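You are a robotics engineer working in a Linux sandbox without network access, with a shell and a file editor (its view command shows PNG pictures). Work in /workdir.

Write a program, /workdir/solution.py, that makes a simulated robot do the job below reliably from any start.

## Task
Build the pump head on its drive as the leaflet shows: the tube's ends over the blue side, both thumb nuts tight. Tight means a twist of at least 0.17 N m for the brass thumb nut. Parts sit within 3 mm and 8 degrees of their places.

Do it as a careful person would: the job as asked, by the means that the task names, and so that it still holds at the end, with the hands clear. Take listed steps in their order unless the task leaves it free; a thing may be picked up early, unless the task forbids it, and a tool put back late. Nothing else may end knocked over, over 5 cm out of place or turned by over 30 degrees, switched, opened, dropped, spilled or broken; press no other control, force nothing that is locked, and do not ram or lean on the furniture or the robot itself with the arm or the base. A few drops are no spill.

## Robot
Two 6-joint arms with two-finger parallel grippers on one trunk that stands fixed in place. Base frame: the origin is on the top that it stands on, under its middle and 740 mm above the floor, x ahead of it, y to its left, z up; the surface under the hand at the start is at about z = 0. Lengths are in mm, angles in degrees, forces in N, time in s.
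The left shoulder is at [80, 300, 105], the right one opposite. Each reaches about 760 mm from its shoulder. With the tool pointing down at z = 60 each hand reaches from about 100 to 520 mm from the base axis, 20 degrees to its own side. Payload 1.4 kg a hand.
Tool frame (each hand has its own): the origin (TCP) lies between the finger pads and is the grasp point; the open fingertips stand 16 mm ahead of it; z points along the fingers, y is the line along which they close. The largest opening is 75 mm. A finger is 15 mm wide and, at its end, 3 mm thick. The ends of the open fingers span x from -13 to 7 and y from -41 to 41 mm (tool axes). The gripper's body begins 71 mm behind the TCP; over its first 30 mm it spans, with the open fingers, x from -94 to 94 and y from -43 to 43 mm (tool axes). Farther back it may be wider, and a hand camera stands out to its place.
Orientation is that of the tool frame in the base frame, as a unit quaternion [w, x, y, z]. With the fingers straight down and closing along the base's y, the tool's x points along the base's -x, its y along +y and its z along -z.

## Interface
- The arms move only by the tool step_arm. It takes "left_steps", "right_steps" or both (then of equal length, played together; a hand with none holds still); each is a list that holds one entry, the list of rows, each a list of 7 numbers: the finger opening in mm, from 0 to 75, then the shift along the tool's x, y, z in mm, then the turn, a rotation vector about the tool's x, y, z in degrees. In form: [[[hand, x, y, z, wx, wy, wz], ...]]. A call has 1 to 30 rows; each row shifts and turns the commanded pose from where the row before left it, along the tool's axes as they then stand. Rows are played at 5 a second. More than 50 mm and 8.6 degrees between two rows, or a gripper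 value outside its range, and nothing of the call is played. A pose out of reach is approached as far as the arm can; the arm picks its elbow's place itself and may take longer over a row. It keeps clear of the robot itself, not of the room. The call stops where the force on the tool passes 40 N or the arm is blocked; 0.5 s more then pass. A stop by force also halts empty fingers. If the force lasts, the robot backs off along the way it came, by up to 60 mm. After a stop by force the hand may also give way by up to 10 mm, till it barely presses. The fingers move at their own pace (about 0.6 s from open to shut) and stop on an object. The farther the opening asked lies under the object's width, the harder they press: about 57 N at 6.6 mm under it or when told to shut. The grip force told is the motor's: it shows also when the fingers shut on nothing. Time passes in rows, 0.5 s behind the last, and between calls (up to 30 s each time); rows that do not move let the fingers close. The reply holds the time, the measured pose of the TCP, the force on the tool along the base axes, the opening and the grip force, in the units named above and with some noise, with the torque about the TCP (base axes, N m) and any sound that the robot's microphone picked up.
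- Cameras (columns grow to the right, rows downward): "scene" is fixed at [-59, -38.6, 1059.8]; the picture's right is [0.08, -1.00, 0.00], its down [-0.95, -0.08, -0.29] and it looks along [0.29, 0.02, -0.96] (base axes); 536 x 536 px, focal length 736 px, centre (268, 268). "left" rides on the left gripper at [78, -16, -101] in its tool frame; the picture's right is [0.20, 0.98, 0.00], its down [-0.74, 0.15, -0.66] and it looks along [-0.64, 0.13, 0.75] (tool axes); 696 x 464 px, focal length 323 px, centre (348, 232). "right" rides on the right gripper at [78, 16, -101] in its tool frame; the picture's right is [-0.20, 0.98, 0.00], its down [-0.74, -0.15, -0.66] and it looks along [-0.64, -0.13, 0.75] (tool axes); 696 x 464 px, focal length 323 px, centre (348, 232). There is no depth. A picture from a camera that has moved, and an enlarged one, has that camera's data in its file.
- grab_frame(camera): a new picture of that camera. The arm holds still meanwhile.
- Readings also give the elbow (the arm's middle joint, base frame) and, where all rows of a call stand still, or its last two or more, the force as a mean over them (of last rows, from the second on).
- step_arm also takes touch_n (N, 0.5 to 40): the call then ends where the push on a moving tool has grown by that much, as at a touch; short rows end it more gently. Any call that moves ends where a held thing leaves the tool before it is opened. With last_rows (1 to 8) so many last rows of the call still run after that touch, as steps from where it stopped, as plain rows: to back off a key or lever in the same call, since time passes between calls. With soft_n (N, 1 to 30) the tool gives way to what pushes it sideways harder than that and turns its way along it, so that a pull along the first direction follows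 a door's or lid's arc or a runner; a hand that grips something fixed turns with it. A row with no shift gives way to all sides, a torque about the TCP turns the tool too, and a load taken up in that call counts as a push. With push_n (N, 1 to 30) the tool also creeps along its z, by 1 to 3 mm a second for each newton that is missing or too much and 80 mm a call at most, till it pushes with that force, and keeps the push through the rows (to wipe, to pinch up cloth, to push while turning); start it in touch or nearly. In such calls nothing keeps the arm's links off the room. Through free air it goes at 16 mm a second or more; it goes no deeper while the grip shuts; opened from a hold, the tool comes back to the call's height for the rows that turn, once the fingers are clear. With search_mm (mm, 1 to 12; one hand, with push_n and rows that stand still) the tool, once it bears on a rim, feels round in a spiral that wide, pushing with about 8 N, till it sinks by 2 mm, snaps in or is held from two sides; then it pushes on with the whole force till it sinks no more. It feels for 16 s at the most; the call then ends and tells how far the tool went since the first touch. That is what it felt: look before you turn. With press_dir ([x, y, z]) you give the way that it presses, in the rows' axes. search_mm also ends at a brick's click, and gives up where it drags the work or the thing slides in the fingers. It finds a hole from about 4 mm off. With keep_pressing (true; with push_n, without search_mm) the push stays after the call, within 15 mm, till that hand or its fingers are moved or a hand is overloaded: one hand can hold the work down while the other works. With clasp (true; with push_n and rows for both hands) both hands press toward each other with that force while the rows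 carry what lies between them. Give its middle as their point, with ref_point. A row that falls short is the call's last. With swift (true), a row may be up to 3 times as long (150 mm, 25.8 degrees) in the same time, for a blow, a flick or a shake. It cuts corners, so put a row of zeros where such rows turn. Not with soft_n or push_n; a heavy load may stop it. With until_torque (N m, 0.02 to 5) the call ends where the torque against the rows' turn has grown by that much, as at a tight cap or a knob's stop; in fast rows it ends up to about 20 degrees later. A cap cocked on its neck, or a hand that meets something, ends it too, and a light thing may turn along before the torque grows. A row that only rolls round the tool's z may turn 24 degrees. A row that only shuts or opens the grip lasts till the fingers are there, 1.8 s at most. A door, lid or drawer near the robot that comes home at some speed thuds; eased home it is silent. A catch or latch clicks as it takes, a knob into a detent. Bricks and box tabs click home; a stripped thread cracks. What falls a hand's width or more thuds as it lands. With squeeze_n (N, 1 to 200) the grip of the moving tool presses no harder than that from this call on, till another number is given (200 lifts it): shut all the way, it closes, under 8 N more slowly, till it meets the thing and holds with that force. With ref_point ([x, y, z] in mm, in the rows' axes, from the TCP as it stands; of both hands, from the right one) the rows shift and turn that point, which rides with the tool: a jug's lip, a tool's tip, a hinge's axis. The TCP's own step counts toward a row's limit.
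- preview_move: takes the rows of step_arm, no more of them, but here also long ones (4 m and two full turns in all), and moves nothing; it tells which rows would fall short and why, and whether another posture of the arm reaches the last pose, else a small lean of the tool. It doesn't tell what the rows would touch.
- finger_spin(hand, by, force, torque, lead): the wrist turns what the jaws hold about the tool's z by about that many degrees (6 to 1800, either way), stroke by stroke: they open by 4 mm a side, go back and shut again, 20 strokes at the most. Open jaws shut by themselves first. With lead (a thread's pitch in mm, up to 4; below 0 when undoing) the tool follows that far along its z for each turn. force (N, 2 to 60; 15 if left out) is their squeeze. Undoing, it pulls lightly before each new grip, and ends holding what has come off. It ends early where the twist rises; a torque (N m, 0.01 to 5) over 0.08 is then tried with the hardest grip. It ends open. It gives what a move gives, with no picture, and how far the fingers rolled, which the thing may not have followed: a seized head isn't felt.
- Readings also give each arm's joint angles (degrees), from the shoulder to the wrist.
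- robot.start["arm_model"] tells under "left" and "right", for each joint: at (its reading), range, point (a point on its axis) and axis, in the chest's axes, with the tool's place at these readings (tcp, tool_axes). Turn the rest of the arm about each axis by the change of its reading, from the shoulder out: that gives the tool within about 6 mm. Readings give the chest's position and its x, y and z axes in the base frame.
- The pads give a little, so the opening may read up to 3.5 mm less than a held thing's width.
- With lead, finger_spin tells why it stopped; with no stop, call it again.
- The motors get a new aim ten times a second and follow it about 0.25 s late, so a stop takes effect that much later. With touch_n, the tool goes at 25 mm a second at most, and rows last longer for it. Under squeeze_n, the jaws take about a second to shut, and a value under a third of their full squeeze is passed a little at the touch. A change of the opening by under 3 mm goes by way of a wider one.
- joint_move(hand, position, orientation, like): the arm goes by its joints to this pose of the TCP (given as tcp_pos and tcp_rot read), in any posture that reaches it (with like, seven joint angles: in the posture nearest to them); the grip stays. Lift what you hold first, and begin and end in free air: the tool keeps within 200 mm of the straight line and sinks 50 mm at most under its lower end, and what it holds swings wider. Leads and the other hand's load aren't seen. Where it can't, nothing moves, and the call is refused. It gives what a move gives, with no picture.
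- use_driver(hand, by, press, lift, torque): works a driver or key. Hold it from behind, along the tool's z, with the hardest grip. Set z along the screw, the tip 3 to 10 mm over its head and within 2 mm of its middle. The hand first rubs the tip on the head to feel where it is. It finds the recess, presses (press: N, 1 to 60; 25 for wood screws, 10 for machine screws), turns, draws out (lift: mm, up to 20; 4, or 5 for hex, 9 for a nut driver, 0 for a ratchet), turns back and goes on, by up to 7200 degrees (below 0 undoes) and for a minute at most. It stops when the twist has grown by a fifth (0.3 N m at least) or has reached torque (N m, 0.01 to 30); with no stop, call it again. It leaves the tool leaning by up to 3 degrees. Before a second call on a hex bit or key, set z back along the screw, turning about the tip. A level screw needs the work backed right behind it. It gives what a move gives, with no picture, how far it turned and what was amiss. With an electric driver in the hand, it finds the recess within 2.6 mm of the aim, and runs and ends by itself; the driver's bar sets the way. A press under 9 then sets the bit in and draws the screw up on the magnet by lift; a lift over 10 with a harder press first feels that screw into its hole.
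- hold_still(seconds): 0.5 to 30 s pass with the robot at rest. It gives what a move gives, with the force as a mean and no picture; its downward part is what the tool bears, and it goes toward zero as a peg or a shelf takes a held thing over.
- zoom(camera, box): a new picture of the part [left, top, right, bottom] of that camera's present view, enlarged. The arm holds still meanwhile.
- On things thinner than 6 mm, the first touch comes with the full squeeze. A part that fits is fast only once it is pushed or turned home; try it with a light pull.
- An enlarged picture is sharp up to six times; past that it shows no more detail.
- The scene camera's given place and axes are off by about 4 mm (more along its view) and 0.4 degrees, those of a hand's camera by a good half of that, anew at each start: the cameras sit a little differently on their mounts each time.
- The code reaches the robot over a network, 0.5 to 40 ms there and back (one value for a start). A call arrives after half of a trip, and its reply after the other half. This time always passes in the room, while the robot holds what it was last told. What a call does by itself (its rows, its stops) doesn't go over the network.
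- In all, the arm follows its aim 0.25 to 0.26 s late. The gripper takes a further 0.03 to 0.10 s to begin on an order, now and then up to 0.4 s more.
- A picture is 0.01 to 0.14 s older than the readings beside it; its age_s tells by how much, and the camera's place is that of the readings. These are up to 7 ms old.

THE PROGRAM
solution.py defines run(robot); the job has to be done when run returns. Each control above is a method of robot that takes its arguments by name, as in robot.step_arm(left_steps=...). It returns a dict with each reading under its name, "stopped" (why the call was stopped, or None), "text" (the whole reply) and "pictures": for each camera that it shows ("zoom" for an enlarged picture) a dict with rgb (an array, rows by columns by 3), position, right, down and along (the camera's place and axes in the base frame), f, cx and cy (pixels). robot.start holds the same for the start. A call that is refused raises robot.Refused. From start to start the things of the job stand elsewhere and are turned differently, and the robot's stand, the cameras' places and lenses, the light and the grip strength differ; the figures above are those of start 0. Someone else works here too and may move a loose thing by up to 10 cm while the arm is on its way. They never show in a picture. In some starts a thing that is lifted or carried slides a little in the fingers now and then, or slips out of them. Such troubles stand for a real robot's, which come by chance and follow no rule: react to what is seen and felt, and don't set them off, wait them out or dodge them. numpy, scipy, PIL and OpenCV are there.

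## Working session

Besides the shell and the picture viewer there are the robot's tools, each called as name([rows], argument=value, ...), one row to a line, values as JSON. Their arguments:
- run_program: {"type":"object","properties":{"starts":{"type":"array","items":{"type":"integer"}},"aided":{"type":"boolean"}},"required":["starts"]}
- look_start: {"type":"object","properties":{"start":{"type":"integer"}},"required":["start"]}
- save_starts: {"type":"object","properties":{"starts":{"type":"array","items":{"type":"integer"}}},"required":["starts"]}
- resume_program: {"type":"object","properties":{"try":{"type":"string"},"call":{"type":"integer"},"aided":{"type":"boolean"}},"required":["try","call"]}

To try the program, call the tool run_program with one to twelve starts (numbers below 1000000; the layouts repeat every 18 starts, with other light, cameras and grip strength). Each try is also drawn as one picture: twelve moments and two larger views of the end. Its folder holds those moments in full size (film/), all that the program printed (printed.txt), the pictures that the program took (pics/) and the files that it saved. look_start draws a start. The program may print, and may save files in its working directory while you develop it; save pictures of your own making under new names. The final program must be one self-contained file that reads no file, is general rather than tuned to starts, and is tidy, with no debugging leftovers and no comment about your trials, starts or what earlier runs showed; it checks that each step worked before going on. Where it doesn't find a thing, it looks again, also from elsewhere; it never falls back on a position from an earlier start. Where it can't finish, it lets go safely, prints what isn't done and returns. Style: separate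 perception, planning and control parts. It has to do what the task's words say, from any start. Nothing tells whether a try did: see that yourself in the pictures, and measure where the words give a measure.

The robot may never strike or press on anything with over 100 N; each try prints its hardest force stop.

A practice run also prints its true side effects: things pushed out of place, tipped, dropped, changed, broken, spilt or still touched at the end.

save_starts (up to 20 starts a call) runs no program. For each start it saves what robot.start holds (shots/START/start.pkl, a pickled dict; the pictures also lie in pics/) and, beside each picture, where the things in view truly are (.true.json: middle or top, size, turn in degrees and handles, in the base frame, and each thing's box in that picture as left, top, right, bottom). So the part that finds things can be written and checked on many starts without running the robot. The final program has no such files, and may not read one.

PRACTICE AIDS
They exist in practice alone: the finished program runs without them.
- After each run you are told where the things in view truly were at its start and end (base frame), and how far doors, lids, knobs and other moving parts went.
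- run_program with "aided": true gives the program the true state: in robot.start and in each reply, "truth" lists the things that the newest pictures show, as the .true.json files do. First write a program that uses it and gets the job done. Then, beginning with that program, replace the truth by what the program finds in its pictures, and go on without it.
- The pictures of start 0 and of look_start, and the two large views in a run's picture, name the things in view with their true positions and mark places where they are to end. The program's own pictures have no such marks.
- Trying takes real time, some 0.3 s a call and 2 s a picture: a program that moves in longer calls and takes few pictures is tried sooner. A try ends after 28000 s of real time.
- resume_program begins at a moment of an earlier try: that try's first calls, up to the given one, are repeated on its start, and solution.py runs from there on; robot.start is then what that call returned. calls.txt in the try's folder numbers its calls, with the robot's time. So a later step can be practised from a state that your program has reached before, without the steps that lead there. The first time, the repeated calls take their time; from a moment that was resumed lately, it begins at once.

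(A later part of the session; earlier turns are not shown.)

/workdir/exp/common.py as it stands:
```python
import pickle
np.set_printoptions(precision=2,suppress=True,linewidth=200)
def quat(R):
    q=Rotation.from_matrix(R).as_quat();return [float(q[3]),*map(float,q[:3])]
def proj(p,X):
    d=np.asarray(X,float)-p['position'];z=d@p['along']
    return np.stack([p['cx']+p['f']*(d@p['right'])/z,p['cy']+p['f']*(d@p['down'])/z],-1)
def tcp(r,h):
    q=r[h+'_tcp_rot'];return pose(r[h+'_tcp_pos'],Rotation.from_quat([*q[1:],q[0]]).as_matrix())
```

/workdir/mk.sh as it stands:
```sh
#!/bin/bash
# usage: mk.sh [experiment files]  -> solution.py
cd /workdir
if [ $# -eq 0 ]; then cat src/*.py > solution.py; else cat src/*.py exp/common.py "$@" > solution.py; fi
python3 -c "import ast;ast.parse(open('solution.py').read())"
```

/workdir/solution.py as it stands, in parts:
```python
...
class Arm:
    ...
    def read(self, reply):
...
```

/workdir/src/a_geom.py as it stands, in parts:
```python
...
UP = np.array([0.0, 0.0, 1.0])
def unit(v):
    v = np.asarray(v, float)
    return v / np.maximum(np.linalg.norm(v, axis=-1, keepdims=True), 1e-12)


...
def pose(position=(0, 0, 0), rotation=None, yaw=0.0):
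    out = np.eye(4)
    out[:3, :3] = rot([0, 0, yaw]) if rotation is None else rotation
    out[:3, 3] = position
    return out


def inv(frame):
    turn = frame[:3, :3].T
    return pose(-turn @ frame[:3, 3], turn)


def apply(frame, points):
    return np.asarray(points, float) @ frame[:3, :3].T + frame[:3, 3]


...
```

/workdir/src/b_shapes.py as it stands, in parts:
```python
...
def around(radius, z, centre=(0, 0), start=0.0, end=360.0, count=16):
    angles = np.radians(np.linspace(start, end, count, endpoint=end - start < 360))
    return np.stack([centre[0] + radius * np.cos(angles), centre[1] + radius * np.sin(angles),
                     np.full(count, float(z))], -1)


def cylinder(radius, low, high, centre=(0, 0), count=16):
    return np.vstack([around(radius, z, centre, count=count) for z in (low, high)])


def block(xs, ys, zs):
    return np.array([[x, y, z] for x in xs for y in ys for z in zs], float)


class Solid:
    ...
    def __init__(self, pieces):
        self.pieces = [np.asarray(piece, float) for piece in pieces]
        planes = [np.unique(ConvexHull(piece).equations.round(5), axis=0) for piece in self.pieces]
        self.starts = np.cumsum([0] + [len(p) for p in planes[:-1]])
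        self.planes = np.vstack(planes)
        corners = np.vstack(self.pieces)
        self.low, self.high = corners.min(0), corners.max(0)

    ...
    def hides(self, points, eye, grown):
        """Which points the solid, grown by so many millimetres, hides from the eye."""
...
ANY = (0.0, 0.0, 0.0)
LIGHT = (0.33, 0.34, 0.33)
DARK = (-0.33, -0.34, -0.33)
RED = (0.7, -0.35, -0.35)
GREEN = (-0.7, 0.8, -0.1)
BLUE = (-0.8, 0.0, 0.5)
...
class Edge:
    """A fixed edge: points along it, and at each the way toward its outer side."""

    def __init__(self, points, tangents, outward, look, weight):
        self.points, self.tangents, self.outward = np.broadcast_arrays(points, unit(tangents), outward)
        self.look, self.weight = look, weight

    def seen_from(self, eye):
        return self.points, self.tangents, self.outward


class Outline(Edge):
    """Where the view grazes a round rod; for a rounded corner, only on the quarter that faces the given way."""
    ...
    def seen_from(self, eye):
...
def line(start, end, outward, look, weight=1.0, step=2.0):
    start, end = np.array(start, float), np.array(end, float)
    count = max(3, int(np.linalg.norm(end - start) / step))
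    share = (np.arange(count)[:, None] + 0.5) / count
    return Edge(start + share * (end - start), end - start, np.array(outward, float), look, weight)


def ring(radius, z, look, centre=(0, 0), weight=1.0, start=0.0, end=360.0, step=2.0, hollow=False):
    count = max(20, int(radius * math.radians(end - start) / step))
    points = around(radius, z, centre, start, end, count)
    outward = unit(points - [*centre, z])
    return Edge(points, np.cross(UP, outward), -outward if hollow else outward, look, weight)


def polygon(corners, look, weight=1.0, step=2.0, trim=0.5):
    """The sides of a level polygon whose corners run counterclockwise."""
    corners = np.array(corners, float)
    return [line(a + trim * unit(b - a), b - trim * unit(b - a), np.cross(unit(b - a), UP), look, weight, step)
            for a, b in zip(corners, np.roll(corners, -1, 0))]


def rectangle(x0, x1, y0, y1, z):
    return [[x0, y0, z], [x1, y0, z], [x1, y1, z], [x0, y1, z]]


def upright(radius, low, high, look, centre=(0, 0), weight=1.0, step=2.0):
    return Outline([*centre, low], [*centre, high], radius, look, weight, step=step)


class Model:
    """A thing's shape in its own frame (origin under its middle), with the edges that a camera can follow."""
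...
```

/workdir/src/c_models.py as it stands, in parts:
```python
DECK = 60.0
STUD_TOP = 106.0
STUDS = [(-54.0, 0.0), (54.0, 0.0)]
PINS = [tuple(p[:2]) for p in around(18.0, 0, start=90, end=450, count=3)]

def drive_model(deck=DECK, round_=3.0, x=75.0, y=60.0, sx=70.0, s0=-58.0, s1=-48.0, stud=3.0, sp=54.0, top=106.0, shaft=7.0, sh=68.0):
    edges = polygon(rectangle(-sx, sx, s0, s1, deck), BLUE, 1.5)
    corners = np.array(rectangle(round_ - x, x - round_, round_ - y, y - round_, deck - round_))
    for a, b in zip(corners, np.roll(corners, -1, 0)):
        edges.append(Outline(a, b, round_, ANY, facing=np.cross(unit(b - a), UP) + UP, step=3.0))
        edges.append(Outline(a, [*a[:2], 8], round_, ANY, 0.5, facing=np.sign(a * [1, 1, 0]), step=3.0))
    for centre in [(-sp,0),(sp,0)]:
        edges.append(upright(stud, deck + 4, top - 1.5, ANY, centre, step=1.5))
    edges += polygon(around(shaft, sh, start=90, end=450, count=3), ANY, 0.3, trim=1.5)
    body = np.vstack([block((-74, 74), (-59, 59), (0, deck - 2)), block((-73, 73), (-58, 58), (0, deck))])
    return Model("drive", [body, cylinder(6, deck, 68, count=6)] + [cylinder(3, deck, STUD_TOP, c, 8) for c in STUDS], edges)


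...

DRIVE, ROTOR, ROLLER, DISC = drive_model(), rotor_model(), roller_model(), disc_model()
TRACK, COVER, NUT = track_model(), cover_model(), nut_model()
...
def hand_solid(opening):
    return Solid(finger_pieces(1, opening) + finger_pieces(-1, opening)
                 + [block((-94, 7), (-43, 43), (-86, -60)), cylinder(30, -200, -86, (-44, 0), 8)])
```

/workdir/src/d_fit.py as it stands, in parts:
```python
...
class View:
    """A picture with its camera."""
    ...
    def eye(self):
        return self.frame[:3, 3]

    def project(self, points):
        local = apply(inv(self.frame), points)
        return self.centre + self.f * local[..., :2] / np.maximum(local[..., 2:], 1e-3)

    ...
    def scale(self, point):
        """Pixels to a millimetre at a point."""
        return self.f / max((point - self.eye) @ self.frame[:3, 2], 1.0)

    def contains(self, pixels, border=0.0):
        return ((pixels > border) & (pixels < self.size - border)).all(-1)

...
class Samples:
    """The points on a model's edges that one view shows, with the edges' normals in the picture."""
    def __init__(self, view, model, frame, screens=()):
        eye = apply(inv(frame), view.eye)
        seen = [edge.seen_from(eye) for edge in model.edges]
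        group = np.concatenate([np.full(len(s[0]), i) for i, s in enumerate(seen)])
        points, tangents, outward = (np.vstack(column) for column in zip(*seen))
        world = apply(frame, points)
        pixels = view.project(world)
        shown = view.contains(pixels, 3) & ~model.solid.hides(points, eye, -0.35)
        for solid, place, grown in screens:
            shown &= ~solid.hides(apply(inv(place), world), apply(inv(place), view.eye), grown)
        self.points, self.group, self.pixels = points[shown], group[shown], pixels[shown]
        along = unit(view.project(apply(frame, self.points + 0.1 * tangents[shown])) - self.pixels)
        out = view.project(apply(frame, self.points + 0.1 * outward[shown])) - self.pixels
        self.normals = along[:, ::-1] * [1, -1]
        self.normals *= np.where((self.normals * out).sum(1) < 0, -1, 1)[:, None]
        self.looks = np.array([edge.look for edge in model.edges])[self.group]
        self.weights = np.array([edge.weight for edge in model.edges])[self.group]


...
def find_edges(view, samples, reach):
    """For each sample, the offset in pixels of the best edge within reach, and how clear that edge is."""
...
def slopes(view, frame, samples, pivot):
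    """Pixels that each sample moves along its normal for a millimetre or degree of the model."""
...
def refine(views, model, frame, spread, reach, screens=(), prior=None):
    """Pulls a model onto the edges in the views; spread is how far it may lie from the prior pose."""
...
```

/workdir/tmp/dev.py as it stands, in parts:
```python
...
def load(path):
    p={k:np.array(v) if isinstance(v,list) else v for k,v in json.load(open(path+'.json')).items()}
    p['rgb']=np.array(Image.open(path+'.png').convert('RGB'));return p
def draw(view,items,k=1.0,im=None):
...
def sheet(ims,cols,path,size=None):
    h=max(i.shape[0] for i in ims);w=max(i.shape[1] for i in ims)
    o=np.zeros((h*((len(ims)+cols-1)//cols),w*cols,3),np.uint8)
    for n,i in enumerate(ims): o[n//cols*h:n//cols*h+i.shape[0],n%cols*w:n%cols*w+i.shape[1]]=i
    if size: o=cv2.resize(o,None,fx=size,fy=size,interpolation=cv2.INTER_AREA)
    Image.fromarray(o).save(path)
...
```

View /workdir/tmp/a.png

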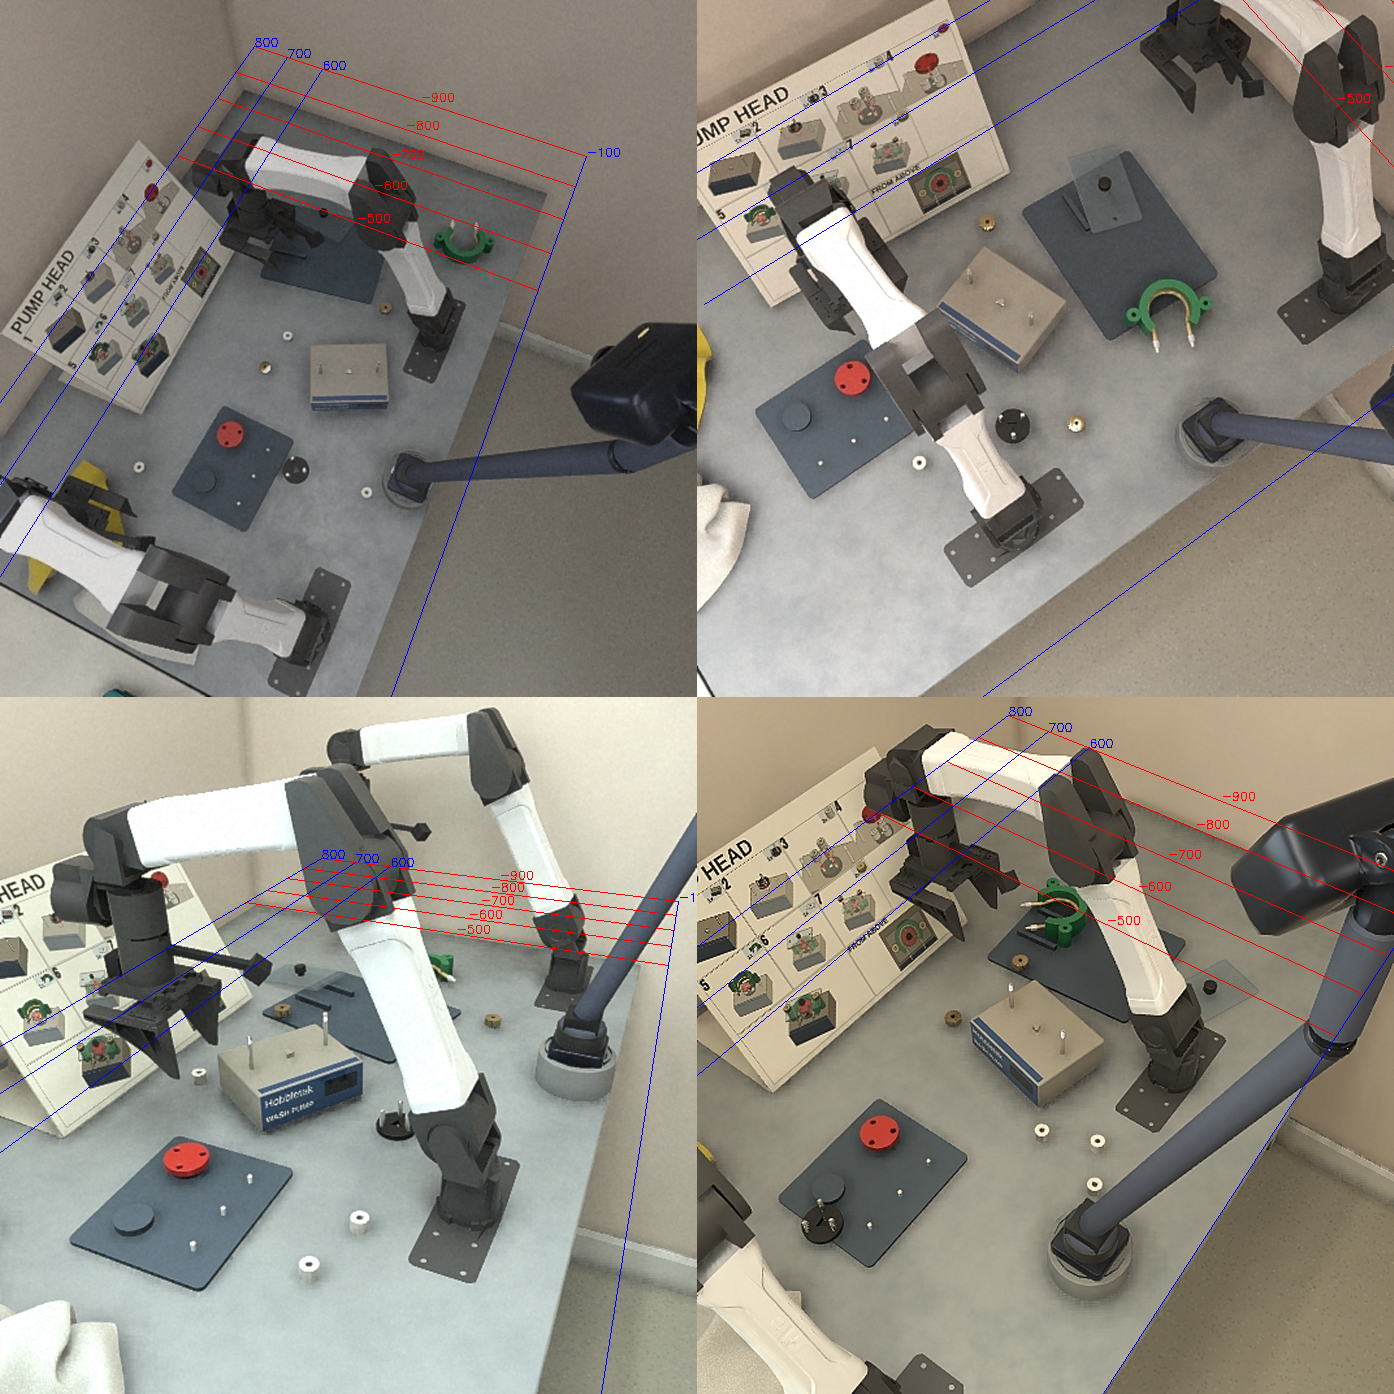

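View /workdir/tmp/b.png

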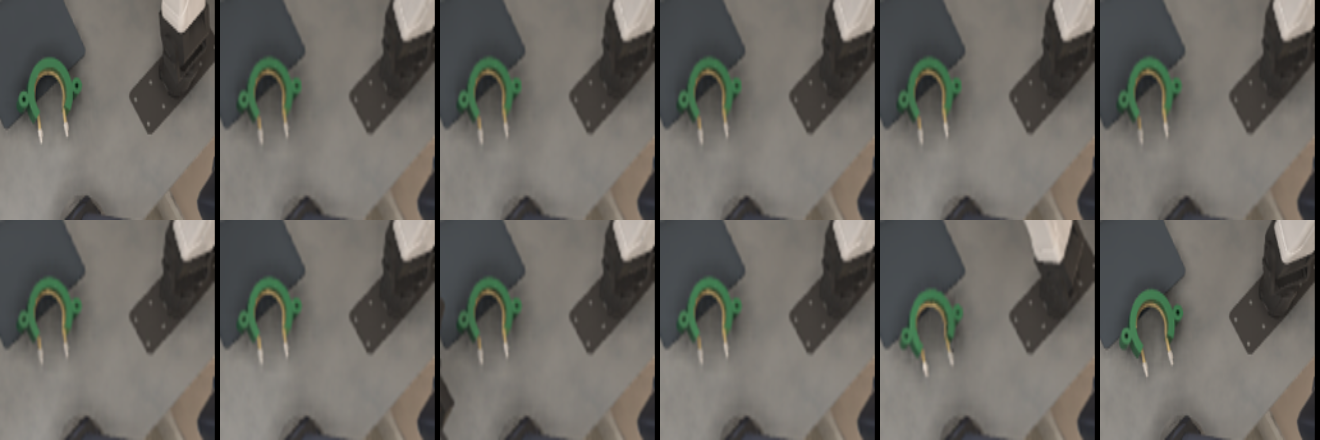

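```bash
cd /workdir
cat > tmp/t.py <<'E'
exec(open('tmp/dev.py').read())
L=pickle.load(open('runs/010_start6/log.pkl','rb'))+pickle.load(open('runs/010_start13/log.pkl','rb'))
pick=lambda n:[l for l in L if l['name']==n]
sheet([l['zooms'][0]['rgb'] for l in pick('rotor')[1:3]+pick('roller')[0:5:3]+pick('nut')[1:7:4]],2,'tmp/a.png')
sheet([l['zooms'][0]['rgb'] for l in pick('cover')[0:3:2]+pick('track')[1:2]]+[pick('track')[2]['full']['rgb']]+[z['rgb'] for z in pick('drive')[1]['zooms'][:2]],2,'tmp/b.png')
E
python3 tmp/t.py
```

```text
(no output)
```

View /workdir/tmp/a.png

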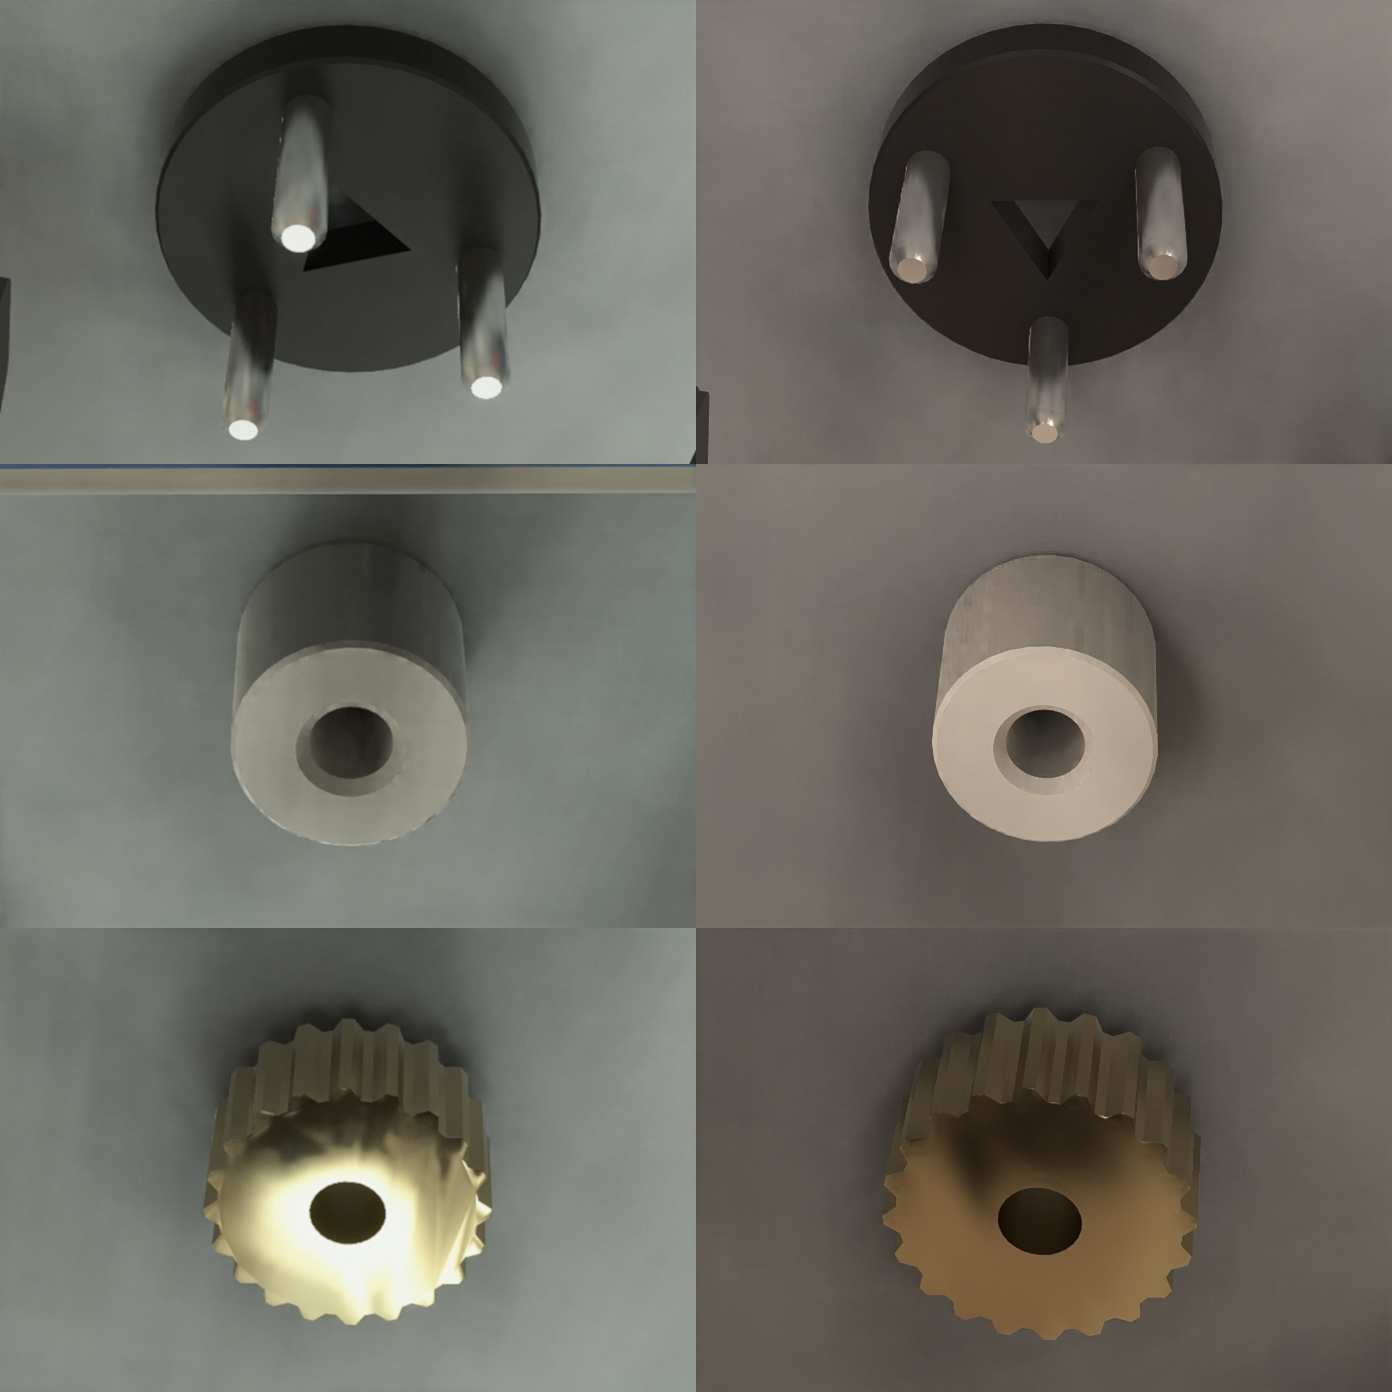

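View /workdir/tmp/b.png

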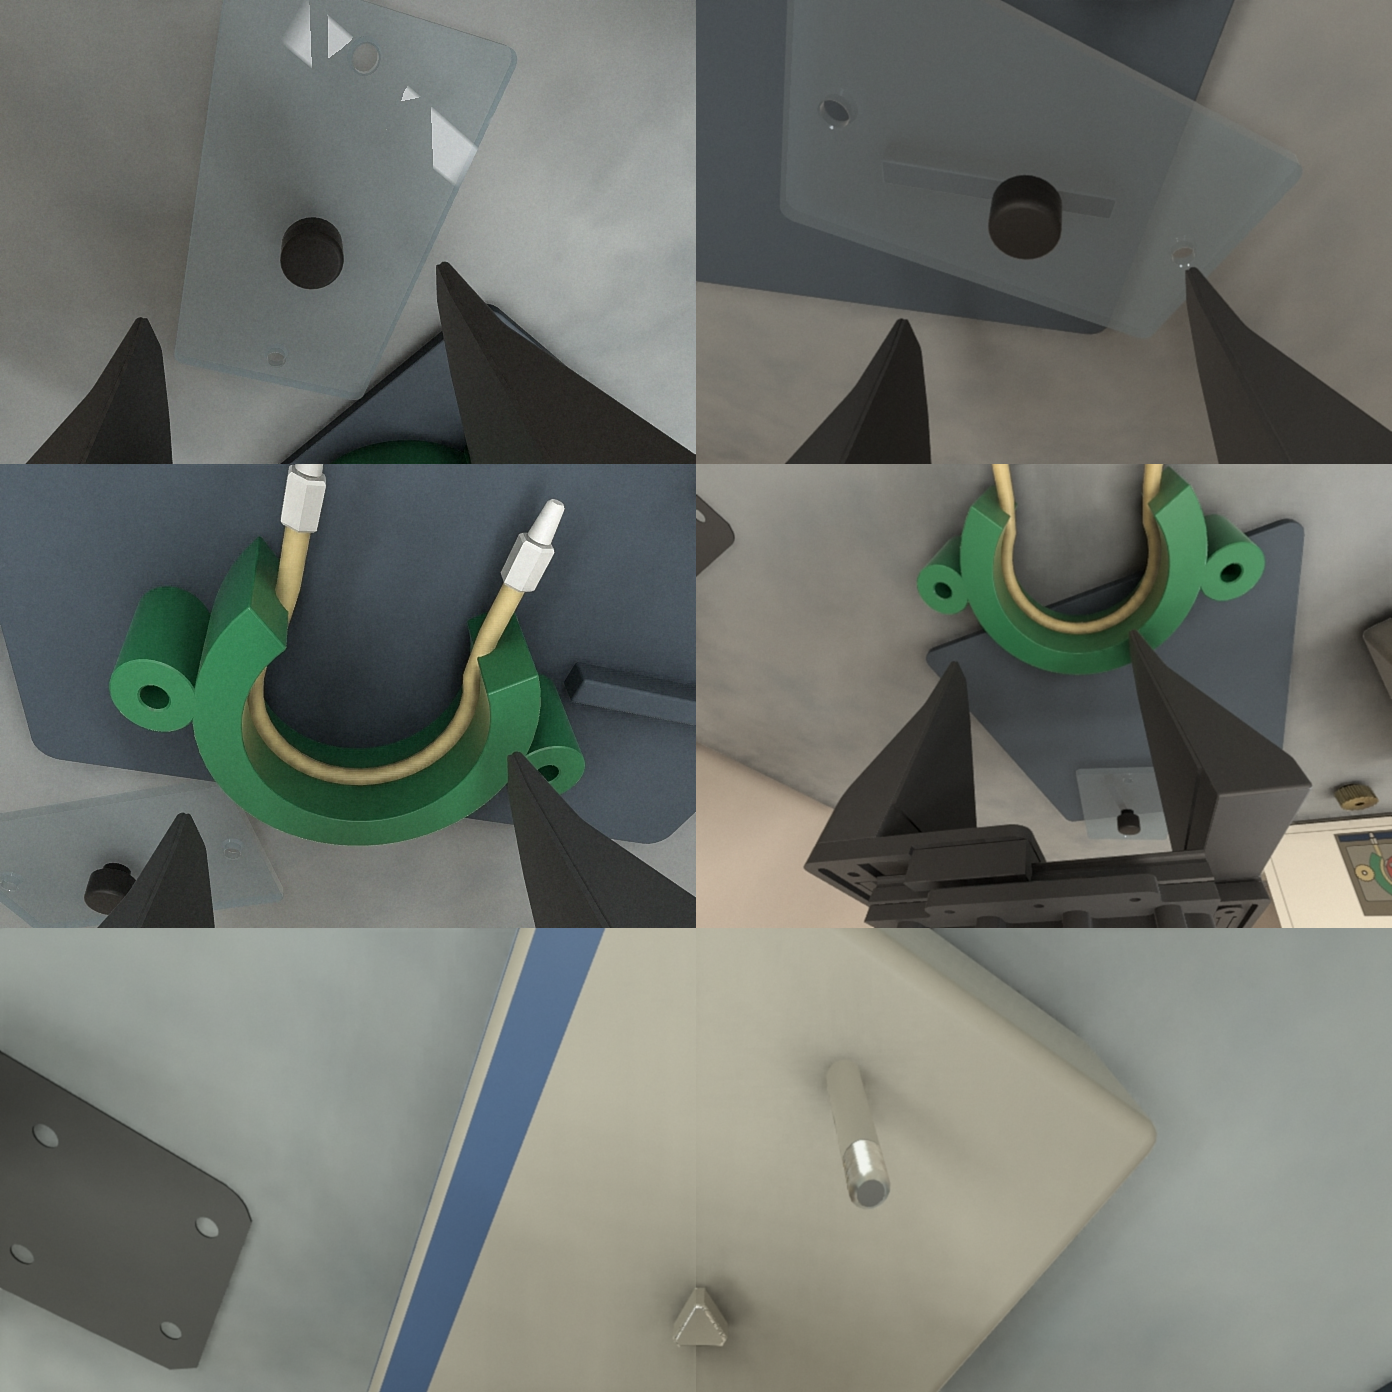

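```bash
cd /workdir; python3 - <<'E'
import re
s=open('src/b_shapes.py').read()
s=s.replace('''    def __init__(self, points, tangents, outward, look, weight):
        self.points, self.tangents, self.outward = np.broadcast_arrays(points, unit(tangents), outward)
        self.look, self.weight = look, weight
''','''    def __init__(self, points, tangents, outward, look, weight, sunk=0.0):
        self.points, self.tangents, self.outward = np.broadcast_arrays(points, unit(tangents), outward)
        self.look, self.weight, self.sunk = look, weight, sunk
''')
s=s.replace('step=2.0, hollow=False):','step=2.0, sunk=0.0):').replace('-outward if hollow else outward, look, weight)','outward, look, weight, sunk)')
s=s.replace('''def rectangle(''','''def knurl(root, tip, z, look, weight=1.0, teeth=20, foot=6.3, crest=2.0):
    """The toothed outline of a knurled rim; foot and crest are a tooth's half widths in degrees."""
    corners = np.array([around(r, z, start=360 * i / teeth + a, end=360 * i / teeth + a, count=1)[0] for i in range(teeth)
                        for r, a in ((root, -foot), (tip, -crest), (tip, crest), (root, foot))])
    sides = np.roll(corners, -1, 0) - corners
    return Edge(corners + sides / 2, sides, np.cross(unit(sides), UP), look, weight)


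def rectangle(''')
open('src/b_shapes.py','w').write(s)
s=open('src/d_fit.py').read()
s=s.replace('''        shown = view.contains(pixels, 3) & ~model.solid.hides(points, eye, -0.35)
''','''        sunk = np.array([edge.sunk for edge in model.edges])[group, None]
        shown = view.contains(pixels, 3) & ~model.solid.hides(points + sunk * UP, eye, -0.35)
''')
s=s.replace('''        self.points, self.group, self.pixels =''','''        self.index = np.flatnonzero(shown)
        self.points, self.group, self.pixels =''')
open('src/d_fit.py','w').write(s)
s=open('src/c_models.py').read()
a=s.index('def drive_model');b=s.index('DRIVE, ROTOR')
s=s[:a]+'''def drive_model(deck=DECK, round_=3.0, x=75.0, y=60.0, sx=70.0, s0=-58.0, s1=-48.0, sz=60.2, stud=3.0, sp=54.0, top=106.0, flat=2.0, shaft=7.0, sh=68.0):
    edges = polygon(rectangle(-sx, sx, s0, s1, sz), BLUE, 1.5)
    corners = np.array(rectangle(round_ - x, x - round_, round_ - y, y - round_, deck - round_))
    for a, b in zip(corners, np.roll(corners, -1, 0)):
        edges.append(Outline(a, b, round_, ANY, facing=np.cross(unit(b - a), UP) + UP, step=3.0))
        edges.append(Outline(a, [*a[:2], 8], round_, ANY, 0.5, facing=np.sign(a * [1, 1, 0]), step=3.0))
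    for centre in [(-sp,0),(sp,0)]:
        edges += [upright(stud, deck + 4, top - 2, ANY, centre, step=1.5), ring(flat, top, ANY, centre, 0.3)]
    edges += polygon(around(shaft, sh, start=90, end=450, count=3), ANY, 0.3, trim=1.5)
    body = np.vstack([block((-74, 74), (-59, 59), (0, deck - 2)), block((-73, 73), (-58, 58), (0, deck))])
    return Model("drive", [body, around(7,60,start=90,end=450,count=3).tolist()+around(6,67,start=90,end=450,count=3).tolist()] + [cylinder(3, deck, STUD_TOP-1, c, 8) for c in STUDS], edges)


def rotor_model(r=25.0, h=8.0, hr=7.6, lr=0.4, pin=3.0, top=31.0, tri=8.5, pr=18.0, tip=1.8):
    edges = [ring(r, hr, DARK), ring(r, lr, DARK), upright(r, 0.5, h - 0.5, DARK)]
    edges += polygon(around(tri, h, start=90, end=450, count=3), ANY, step=1.0)
    for centre in [tuple(p[:2]) for p in around(pr, 0, start=90, end=450, count=3)]:
        edges += [upright(pin, h + 2, top - 3, ANY, centre, step=1.5), ring(tip, top, LIGHT, centre, 0.4)]
    return Model("rotor", [cylinder(25, 0, h-0.3)] + [cylinder(3, h, top - 2, c, 8) for c in PINS], edges, 120.0)


def roller_model(r=9.25, h=16.0, hr=15.6, lr=0.4, bore=3.3, bz=14.8, mouth=4.5):
    edges = [ring(r, hr, LIGHT, step=1.0), ring(r, lr, ANY, weight=0.5, step=1.0), upright(r, 1, h - 1, ANY, step=1.0),
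             ring(bore, bz, DARK, step=0.7, sunk=1.3), ring(mouth, h, DARK, weight=0.3, step=1.0)]
    return Model("roller", [cylinder(r, 0, h - 0.3)], edges, 0.0)


def disc_model(r=25.0, h=8.0, hr=7.4, lr=0.6, bore=3.4, bz=6.8, mouth=4.5, pr=18.0):
    edges = [ring(r, hr, RED), ring(r, lr, RED), upright(r, 0.5, h - 0.5, RED)]
    for centre in [tuple(p[:2]) for p in around(pr, 0, start=90, end=450, count=3)]:
        edges += [ring(bore, bz, DARK, centre, sunk=1.3), ring(mouth, h, DARK, centre, 0.4)]
    return Model("disc", [cylinder(r, 0, h - 0.4)], edges, 120.0)


def track_model(outer=44.5, inner=32.5, h=34.0, low=0.0, boss=9.5, bore=3.5, sp=54.0, end=40.0):
    edges = [ring(outer, h, ANY, start=-end, end=180 + end), ring(inner, h, ANY, start=-end, end=180 + end),
             ring(outer, low, GREEN, weight=0.5, start=-end, end=180 + end)]
    for angle in (-end, 180 + end):
        a, b = (around(r, h, start=angle, end=angle, count=1)[0] for r in (inner + 1, outer - 1))
        edges.append(line(a, b, (0, -1, 0), ANY))
    for centre in [(-sp,0),(sp,0)]:
        edges += [ring(boss, h, ANY, centre), ring(bore, h, DARK, centre), upright(boss, 1, h - 1, ANY, centre, 0.5)]
    steps = np.linspace(-end, 180 + end, 14)
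    pieces = [np.vstack([around(r, z, start=a, end=b, count=2) for r in (inner + 0.5, outer) for z in (0, h)])
              for a, b in zip(steps, steps[1:])]
    pieces += [cylinder(boss, 0, h, c, 12) for c in STUDS]
    pieces += [block((x - 4, x + 4), (-59, -22), (12, 20)) for x in (-27, 27)]
    return Model("track", pieces, edges)


def cover_model(x=66.0, y=40.0, t=5.0, knob=10.0, h=23.0, hr=22.0, lr=11.0, bore=3.5, sp=54.0):
    edges = polygon(rectangle(-x, x, -y, y, t), ANY, step=3.0, trim=5) + polygon(rectangle(-x, x, -y, y, 0), ANY, step=3.0, trim=5)
    edges += [ring(knob, hr, DARK, step=1.5), ring(knob, lr, DARK, step=1.5), upright(knob, lr, hr, DARK)]
    edges += [ring(bore, t, ANY, centre, 0.5) for centre in [(-sp,0),(sp,0)]]
    return Model("cover", [block((-x, x), (-y, y), (0, t)), cylinder(knob, t+5, h-1)], edges, 180.0)


def nut_model(r=12.5, root=11.3, h=15.0, low=0.0, bore=3.3, foot=6.3, crest=2.0):
    edges = [knurl(root, r, h, ANY, foot=foot, crest=crest), knurl(root, r, low, ANY, 0.5, foot=foot, crest=crest), ring(bore, h, DARK, step=0.7)]
    return Model("nut", [cylinder(11.8, 0, h)], edges, 18.0)


'''+s[b:]
open('src/c_models.py','w').write(s)
E
cat > tmp/calib.py <<'E'
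exec(open('/workdir/tmp/dev.py').read())
import inspect
def calibrate(fn,shots,free,iters=6,P=None,reach=1.0,verbose=True):
    """shots: list of dict(views, frame, scr)"""
    P=dict({k:v.default for k,v in inspect.signature(fn).parameters.items()},**(P or {}))
    for it in range(iters):
        m=fn(**P);ms=[fn(**{**P,k:P[k]+1e-3}) for k in free];pivot=UP*m.height*.6
        H=np.eye(len(free))*1.0;g=np.zeros(len(free));res={};sc=[]
        for s in shots:
            f=refine(s['views'],m,s['frame'],[10,10,10,8,8,10],reach if it<3 else .5,s['scr']);s['frame']=f.frame;sc.append(f.score);s['score']=f.score
            A=[];B=[];r=[];w=[]
            for v in s['views']:
                S=Samples(v,m,f.frame,s['scr'])
                if not len(S.points): continue
                k=v.scale(f.frame[:3,3]);span=max((reach*.7 if it<3 else .35)*k,2)
                o,c=find_edges(v,S,span);eye=apply(inv(f.frame),v.eye)
                cols=[]
                for m2 in ms:
                    pts=np.vstack([e.seen_from(eye)[0] for e in m2.edges])
                    if len(pts)!=sum(len(e.seen_from(eye)[0]) for e in m.edges): cols.append(np.zeros(len(o)));continue
                    d=((v.project(apply(f.frame,pts[S.index]))-S.pixels)*S.normals).sum(1)/1e-3
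                    cols.append(np.where(np.abs(d)<200,d,0))
                A.append(slopes(v,f.frame,S,pivot));B.append(np.array(cols).T);r.append(o);w.append(S.weights*c/(1+(o/(span/2))**2)**2)
                for gi,oo,cc in zip(S.group,o,c): res.setdefault(gi,[]).append((oo/k,cc))
            A,B,r,w=map(np.concatenate,(A,B,r,w))
            N=A.T@(A*w[:,None])+np.eye(6)*1e-2;C=A.T@(B*w[:,None])
            H+=B.T@(B*w[:,None])-C.T@np.linalg.solve(N,C);g+=B.T@(w*r)-C.T@np.linalg.solve(N,A.T@(w*r))
        d=np.linalg.solve(H,g)
        for k,x in zip(free,d): P[k]+=np.clip(x*1.3,-.6,.6)
    print(fn.__name__,' '.join(f'{k}={P[k]:.2f}±{e:.2f}' for k,e in zip(free,np.sqrt(np.diag(np.linalg.inv(H))))),'scores',np.round(sc,2))
    if verbose: print('   per edge',' '.join(f"{gi}:{np.median([a for a,c in v if c>.5] or [0]):.2f}/{np.mean([c for a,c in v]):.1f}" for gi,v in sorted(res.items())))
    return fn(**P)
E
cat > tmp/t.py <<'E'
exec(open('tmp/calib.py').read())
L=pickle.load(open('runs/010_start6/log.pkl','rb'))+pickle.load(open('runs/010_start13/log.pkl','rb'))
def shots(n,m):
    out=[]
    for l in L:
        if l['name']!=n: continue
        s=dict(views=[View(z) for z in l['zooms']],frame=l['fit'],scr=[(hand_solid(75),l['at'],2.5)])
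        if n=='track' and np.linalg.norm(l['fit'][:3,3]-l['true'][:3,3])>20: continue
        fs=[refine(s['views'],m,s['frame']@pose(yaw=y),[10,10,10,8,8,10],1.5,s['scr']) for y in ((0,4.5,9,13.5) if n=='nut' else (0,))]
        s['frame']=max(fs,key=lambda f:f.score).frame
        out.append(s)
    return out
ims=[]
for n,fn,free in [('rotor',rotor_model,'h lr pin top tri pr tip'),('roller',roller_model,'hr lr bore bz mouth'),('disc',disc_model,'hr lr bore bz mouth pr'),('track',track_model,'outer inner low boss bore end'),('cover',cover_model,'y t knob hr lr bore sp'),('nut',nut_model,'root low bore foot crest'),('drive',drive_model,'round_ y sx s0 s1 sz stud sp top flat shaft sh')]:
    S=shots(n,fn());m=calibrate(fn,S,free.split())
    s=S[1];ims.append(draw(s['views'][0],[(m,s['frame'],s['scr'])]))
    if n=='drive': ims.append(draw(s['views'][1],[(m,s['frame'],s['scr'])]))
sheet(ims,2,'tmp/a.png',0.85)
E
time python3 tmp/t.py
```

```text
rotor_model h=8.15±0.04 lr=0.59±0.06 pin=3.03±0.01 top=31.19±0.08 tri=8.69±0.03 pr=18.03±0.01 tip=1.83±0.02 scores [0.8  0.78 0.81 0.83]
   per edge 0:0.00/0.7 1:-0.00/0.9 2:-0.09/1.0 3:-0.01/1.0 4:0.01/0.9 5:0.00/0.8 6:0.00/1.0 7:0.00/0.9 8:-0.00/1.0 9:0.01/0.8 10:0.00/0.8 11:-0.01/1.0
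roller_model hr=15.36±0.04 lr=0.68±0.06 bore=3.24±0.01 bz=14.79±0.04 mouth=4.13±0.02 scores [0.81 0.96 0.97 0.97 0.97 0.98]
   per edge 0:0.00/1.0 1:0.00/1.0 2:0.00/1.0 3:0.00/1.0 4:-0.01/0.9
disc_model hr=7.45±0.04 lr=0.42±0.05 bore=3.42±0.01 bz=6.97±0.04 mouth=4.45±0.01 pr=17.99±0.01 scores [0.97 0.95 0.96 0.95]
   per edge 0:0.00/1.0 1:-0.00/1.0 2:-0.05/1.0 3:-0.00/1.0 4:-0.00/0.8 5:-0.00/1.0 6:0.01/0.8 7:0.00/1.0 8:0.00/0.8
track_model outer=44.85±0.04 inner=32.53±0.03 low=0.56±0.23 boss=10.24±0.04 bore=3.42±0.04 end=40.11±0.12 scores [0.85 0.85]
   per edge 0:-0.00/1.0 1:-0.00/1.0 2:-0.03/1.0 3:0.02/1.0 4:-0.22/1.0 5:0.11/0.9 6:-0.14/1.0 7:0.02/1.0 8:-0.01/0.8 9:-0.01/1.0 10:0.42/1.0
cover_model y=40.04±0.03 t=5.14±0.17 knob=9.90±0.03 hr=21.51±0.18 lr=11.13±0.19 bore=3.56±0.04 sp=53.92±0.06 scores [0.96 0.94 0.81 0.91]
   per edge 0:0.01/0.8 1:-0.01/1.0 2:-0.01/1.0 3:0.00/1.0 4:-0.02/0.8 5:0.00/0.9 6:0.04/1.0 8:0.01/0.7 9:0.00/1.0 10:-0.04/1.0 11:0.02/0.9 12:0.01/0.9
nut_model root=11.40±0.01 low=0.31±0.06 bore=3.33±0.01 foot=6.53±0.78 crest=2.30±0.63 scores [0.87 0.86 0.87 0.87 0.85 0.86 0.83 0.83]
   per edge 0:0.00/1.0 1:0.02/0.3 2:0.00/1.0
drive_model round_=3.00±1.00 y=59.94±0.02 sx=70.03±0.05 s0=-57.33±0.02 s1=-47.26±0.02 sz=61.11±0.06 stud=3.02±0.01 sp=53.88±0.03 top=106.92±0.10 flat=2.06±0.03 shaft=7.19±0.10 sh=68.13±0.13 scores [0.86 0.87 0.81 0.84 0.86 0.83 0.86 0.88 0.88 0.84]
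   per edge 0:-0.01/1.0 1:-0.01/1.0 2:0.00/1.0 3:0.04/1.0 4:0.01/1.0 5:-0.09/0.6 6:0.01/1.0 7:0.06/0.9 8:-0.01/1.0 9:-0.01/0.9 10:0.00/1.0 11:-0.10/0.8 12:0.01/0.8 13:0.14/0.6 14:-0.01/0.8 15:-0.01/0.6 16:0.02/1.0 17:0.01/1.0 18:0.01/1.0
real	0m11.427s
user	0m11.082s
sys	0m0.492s
```

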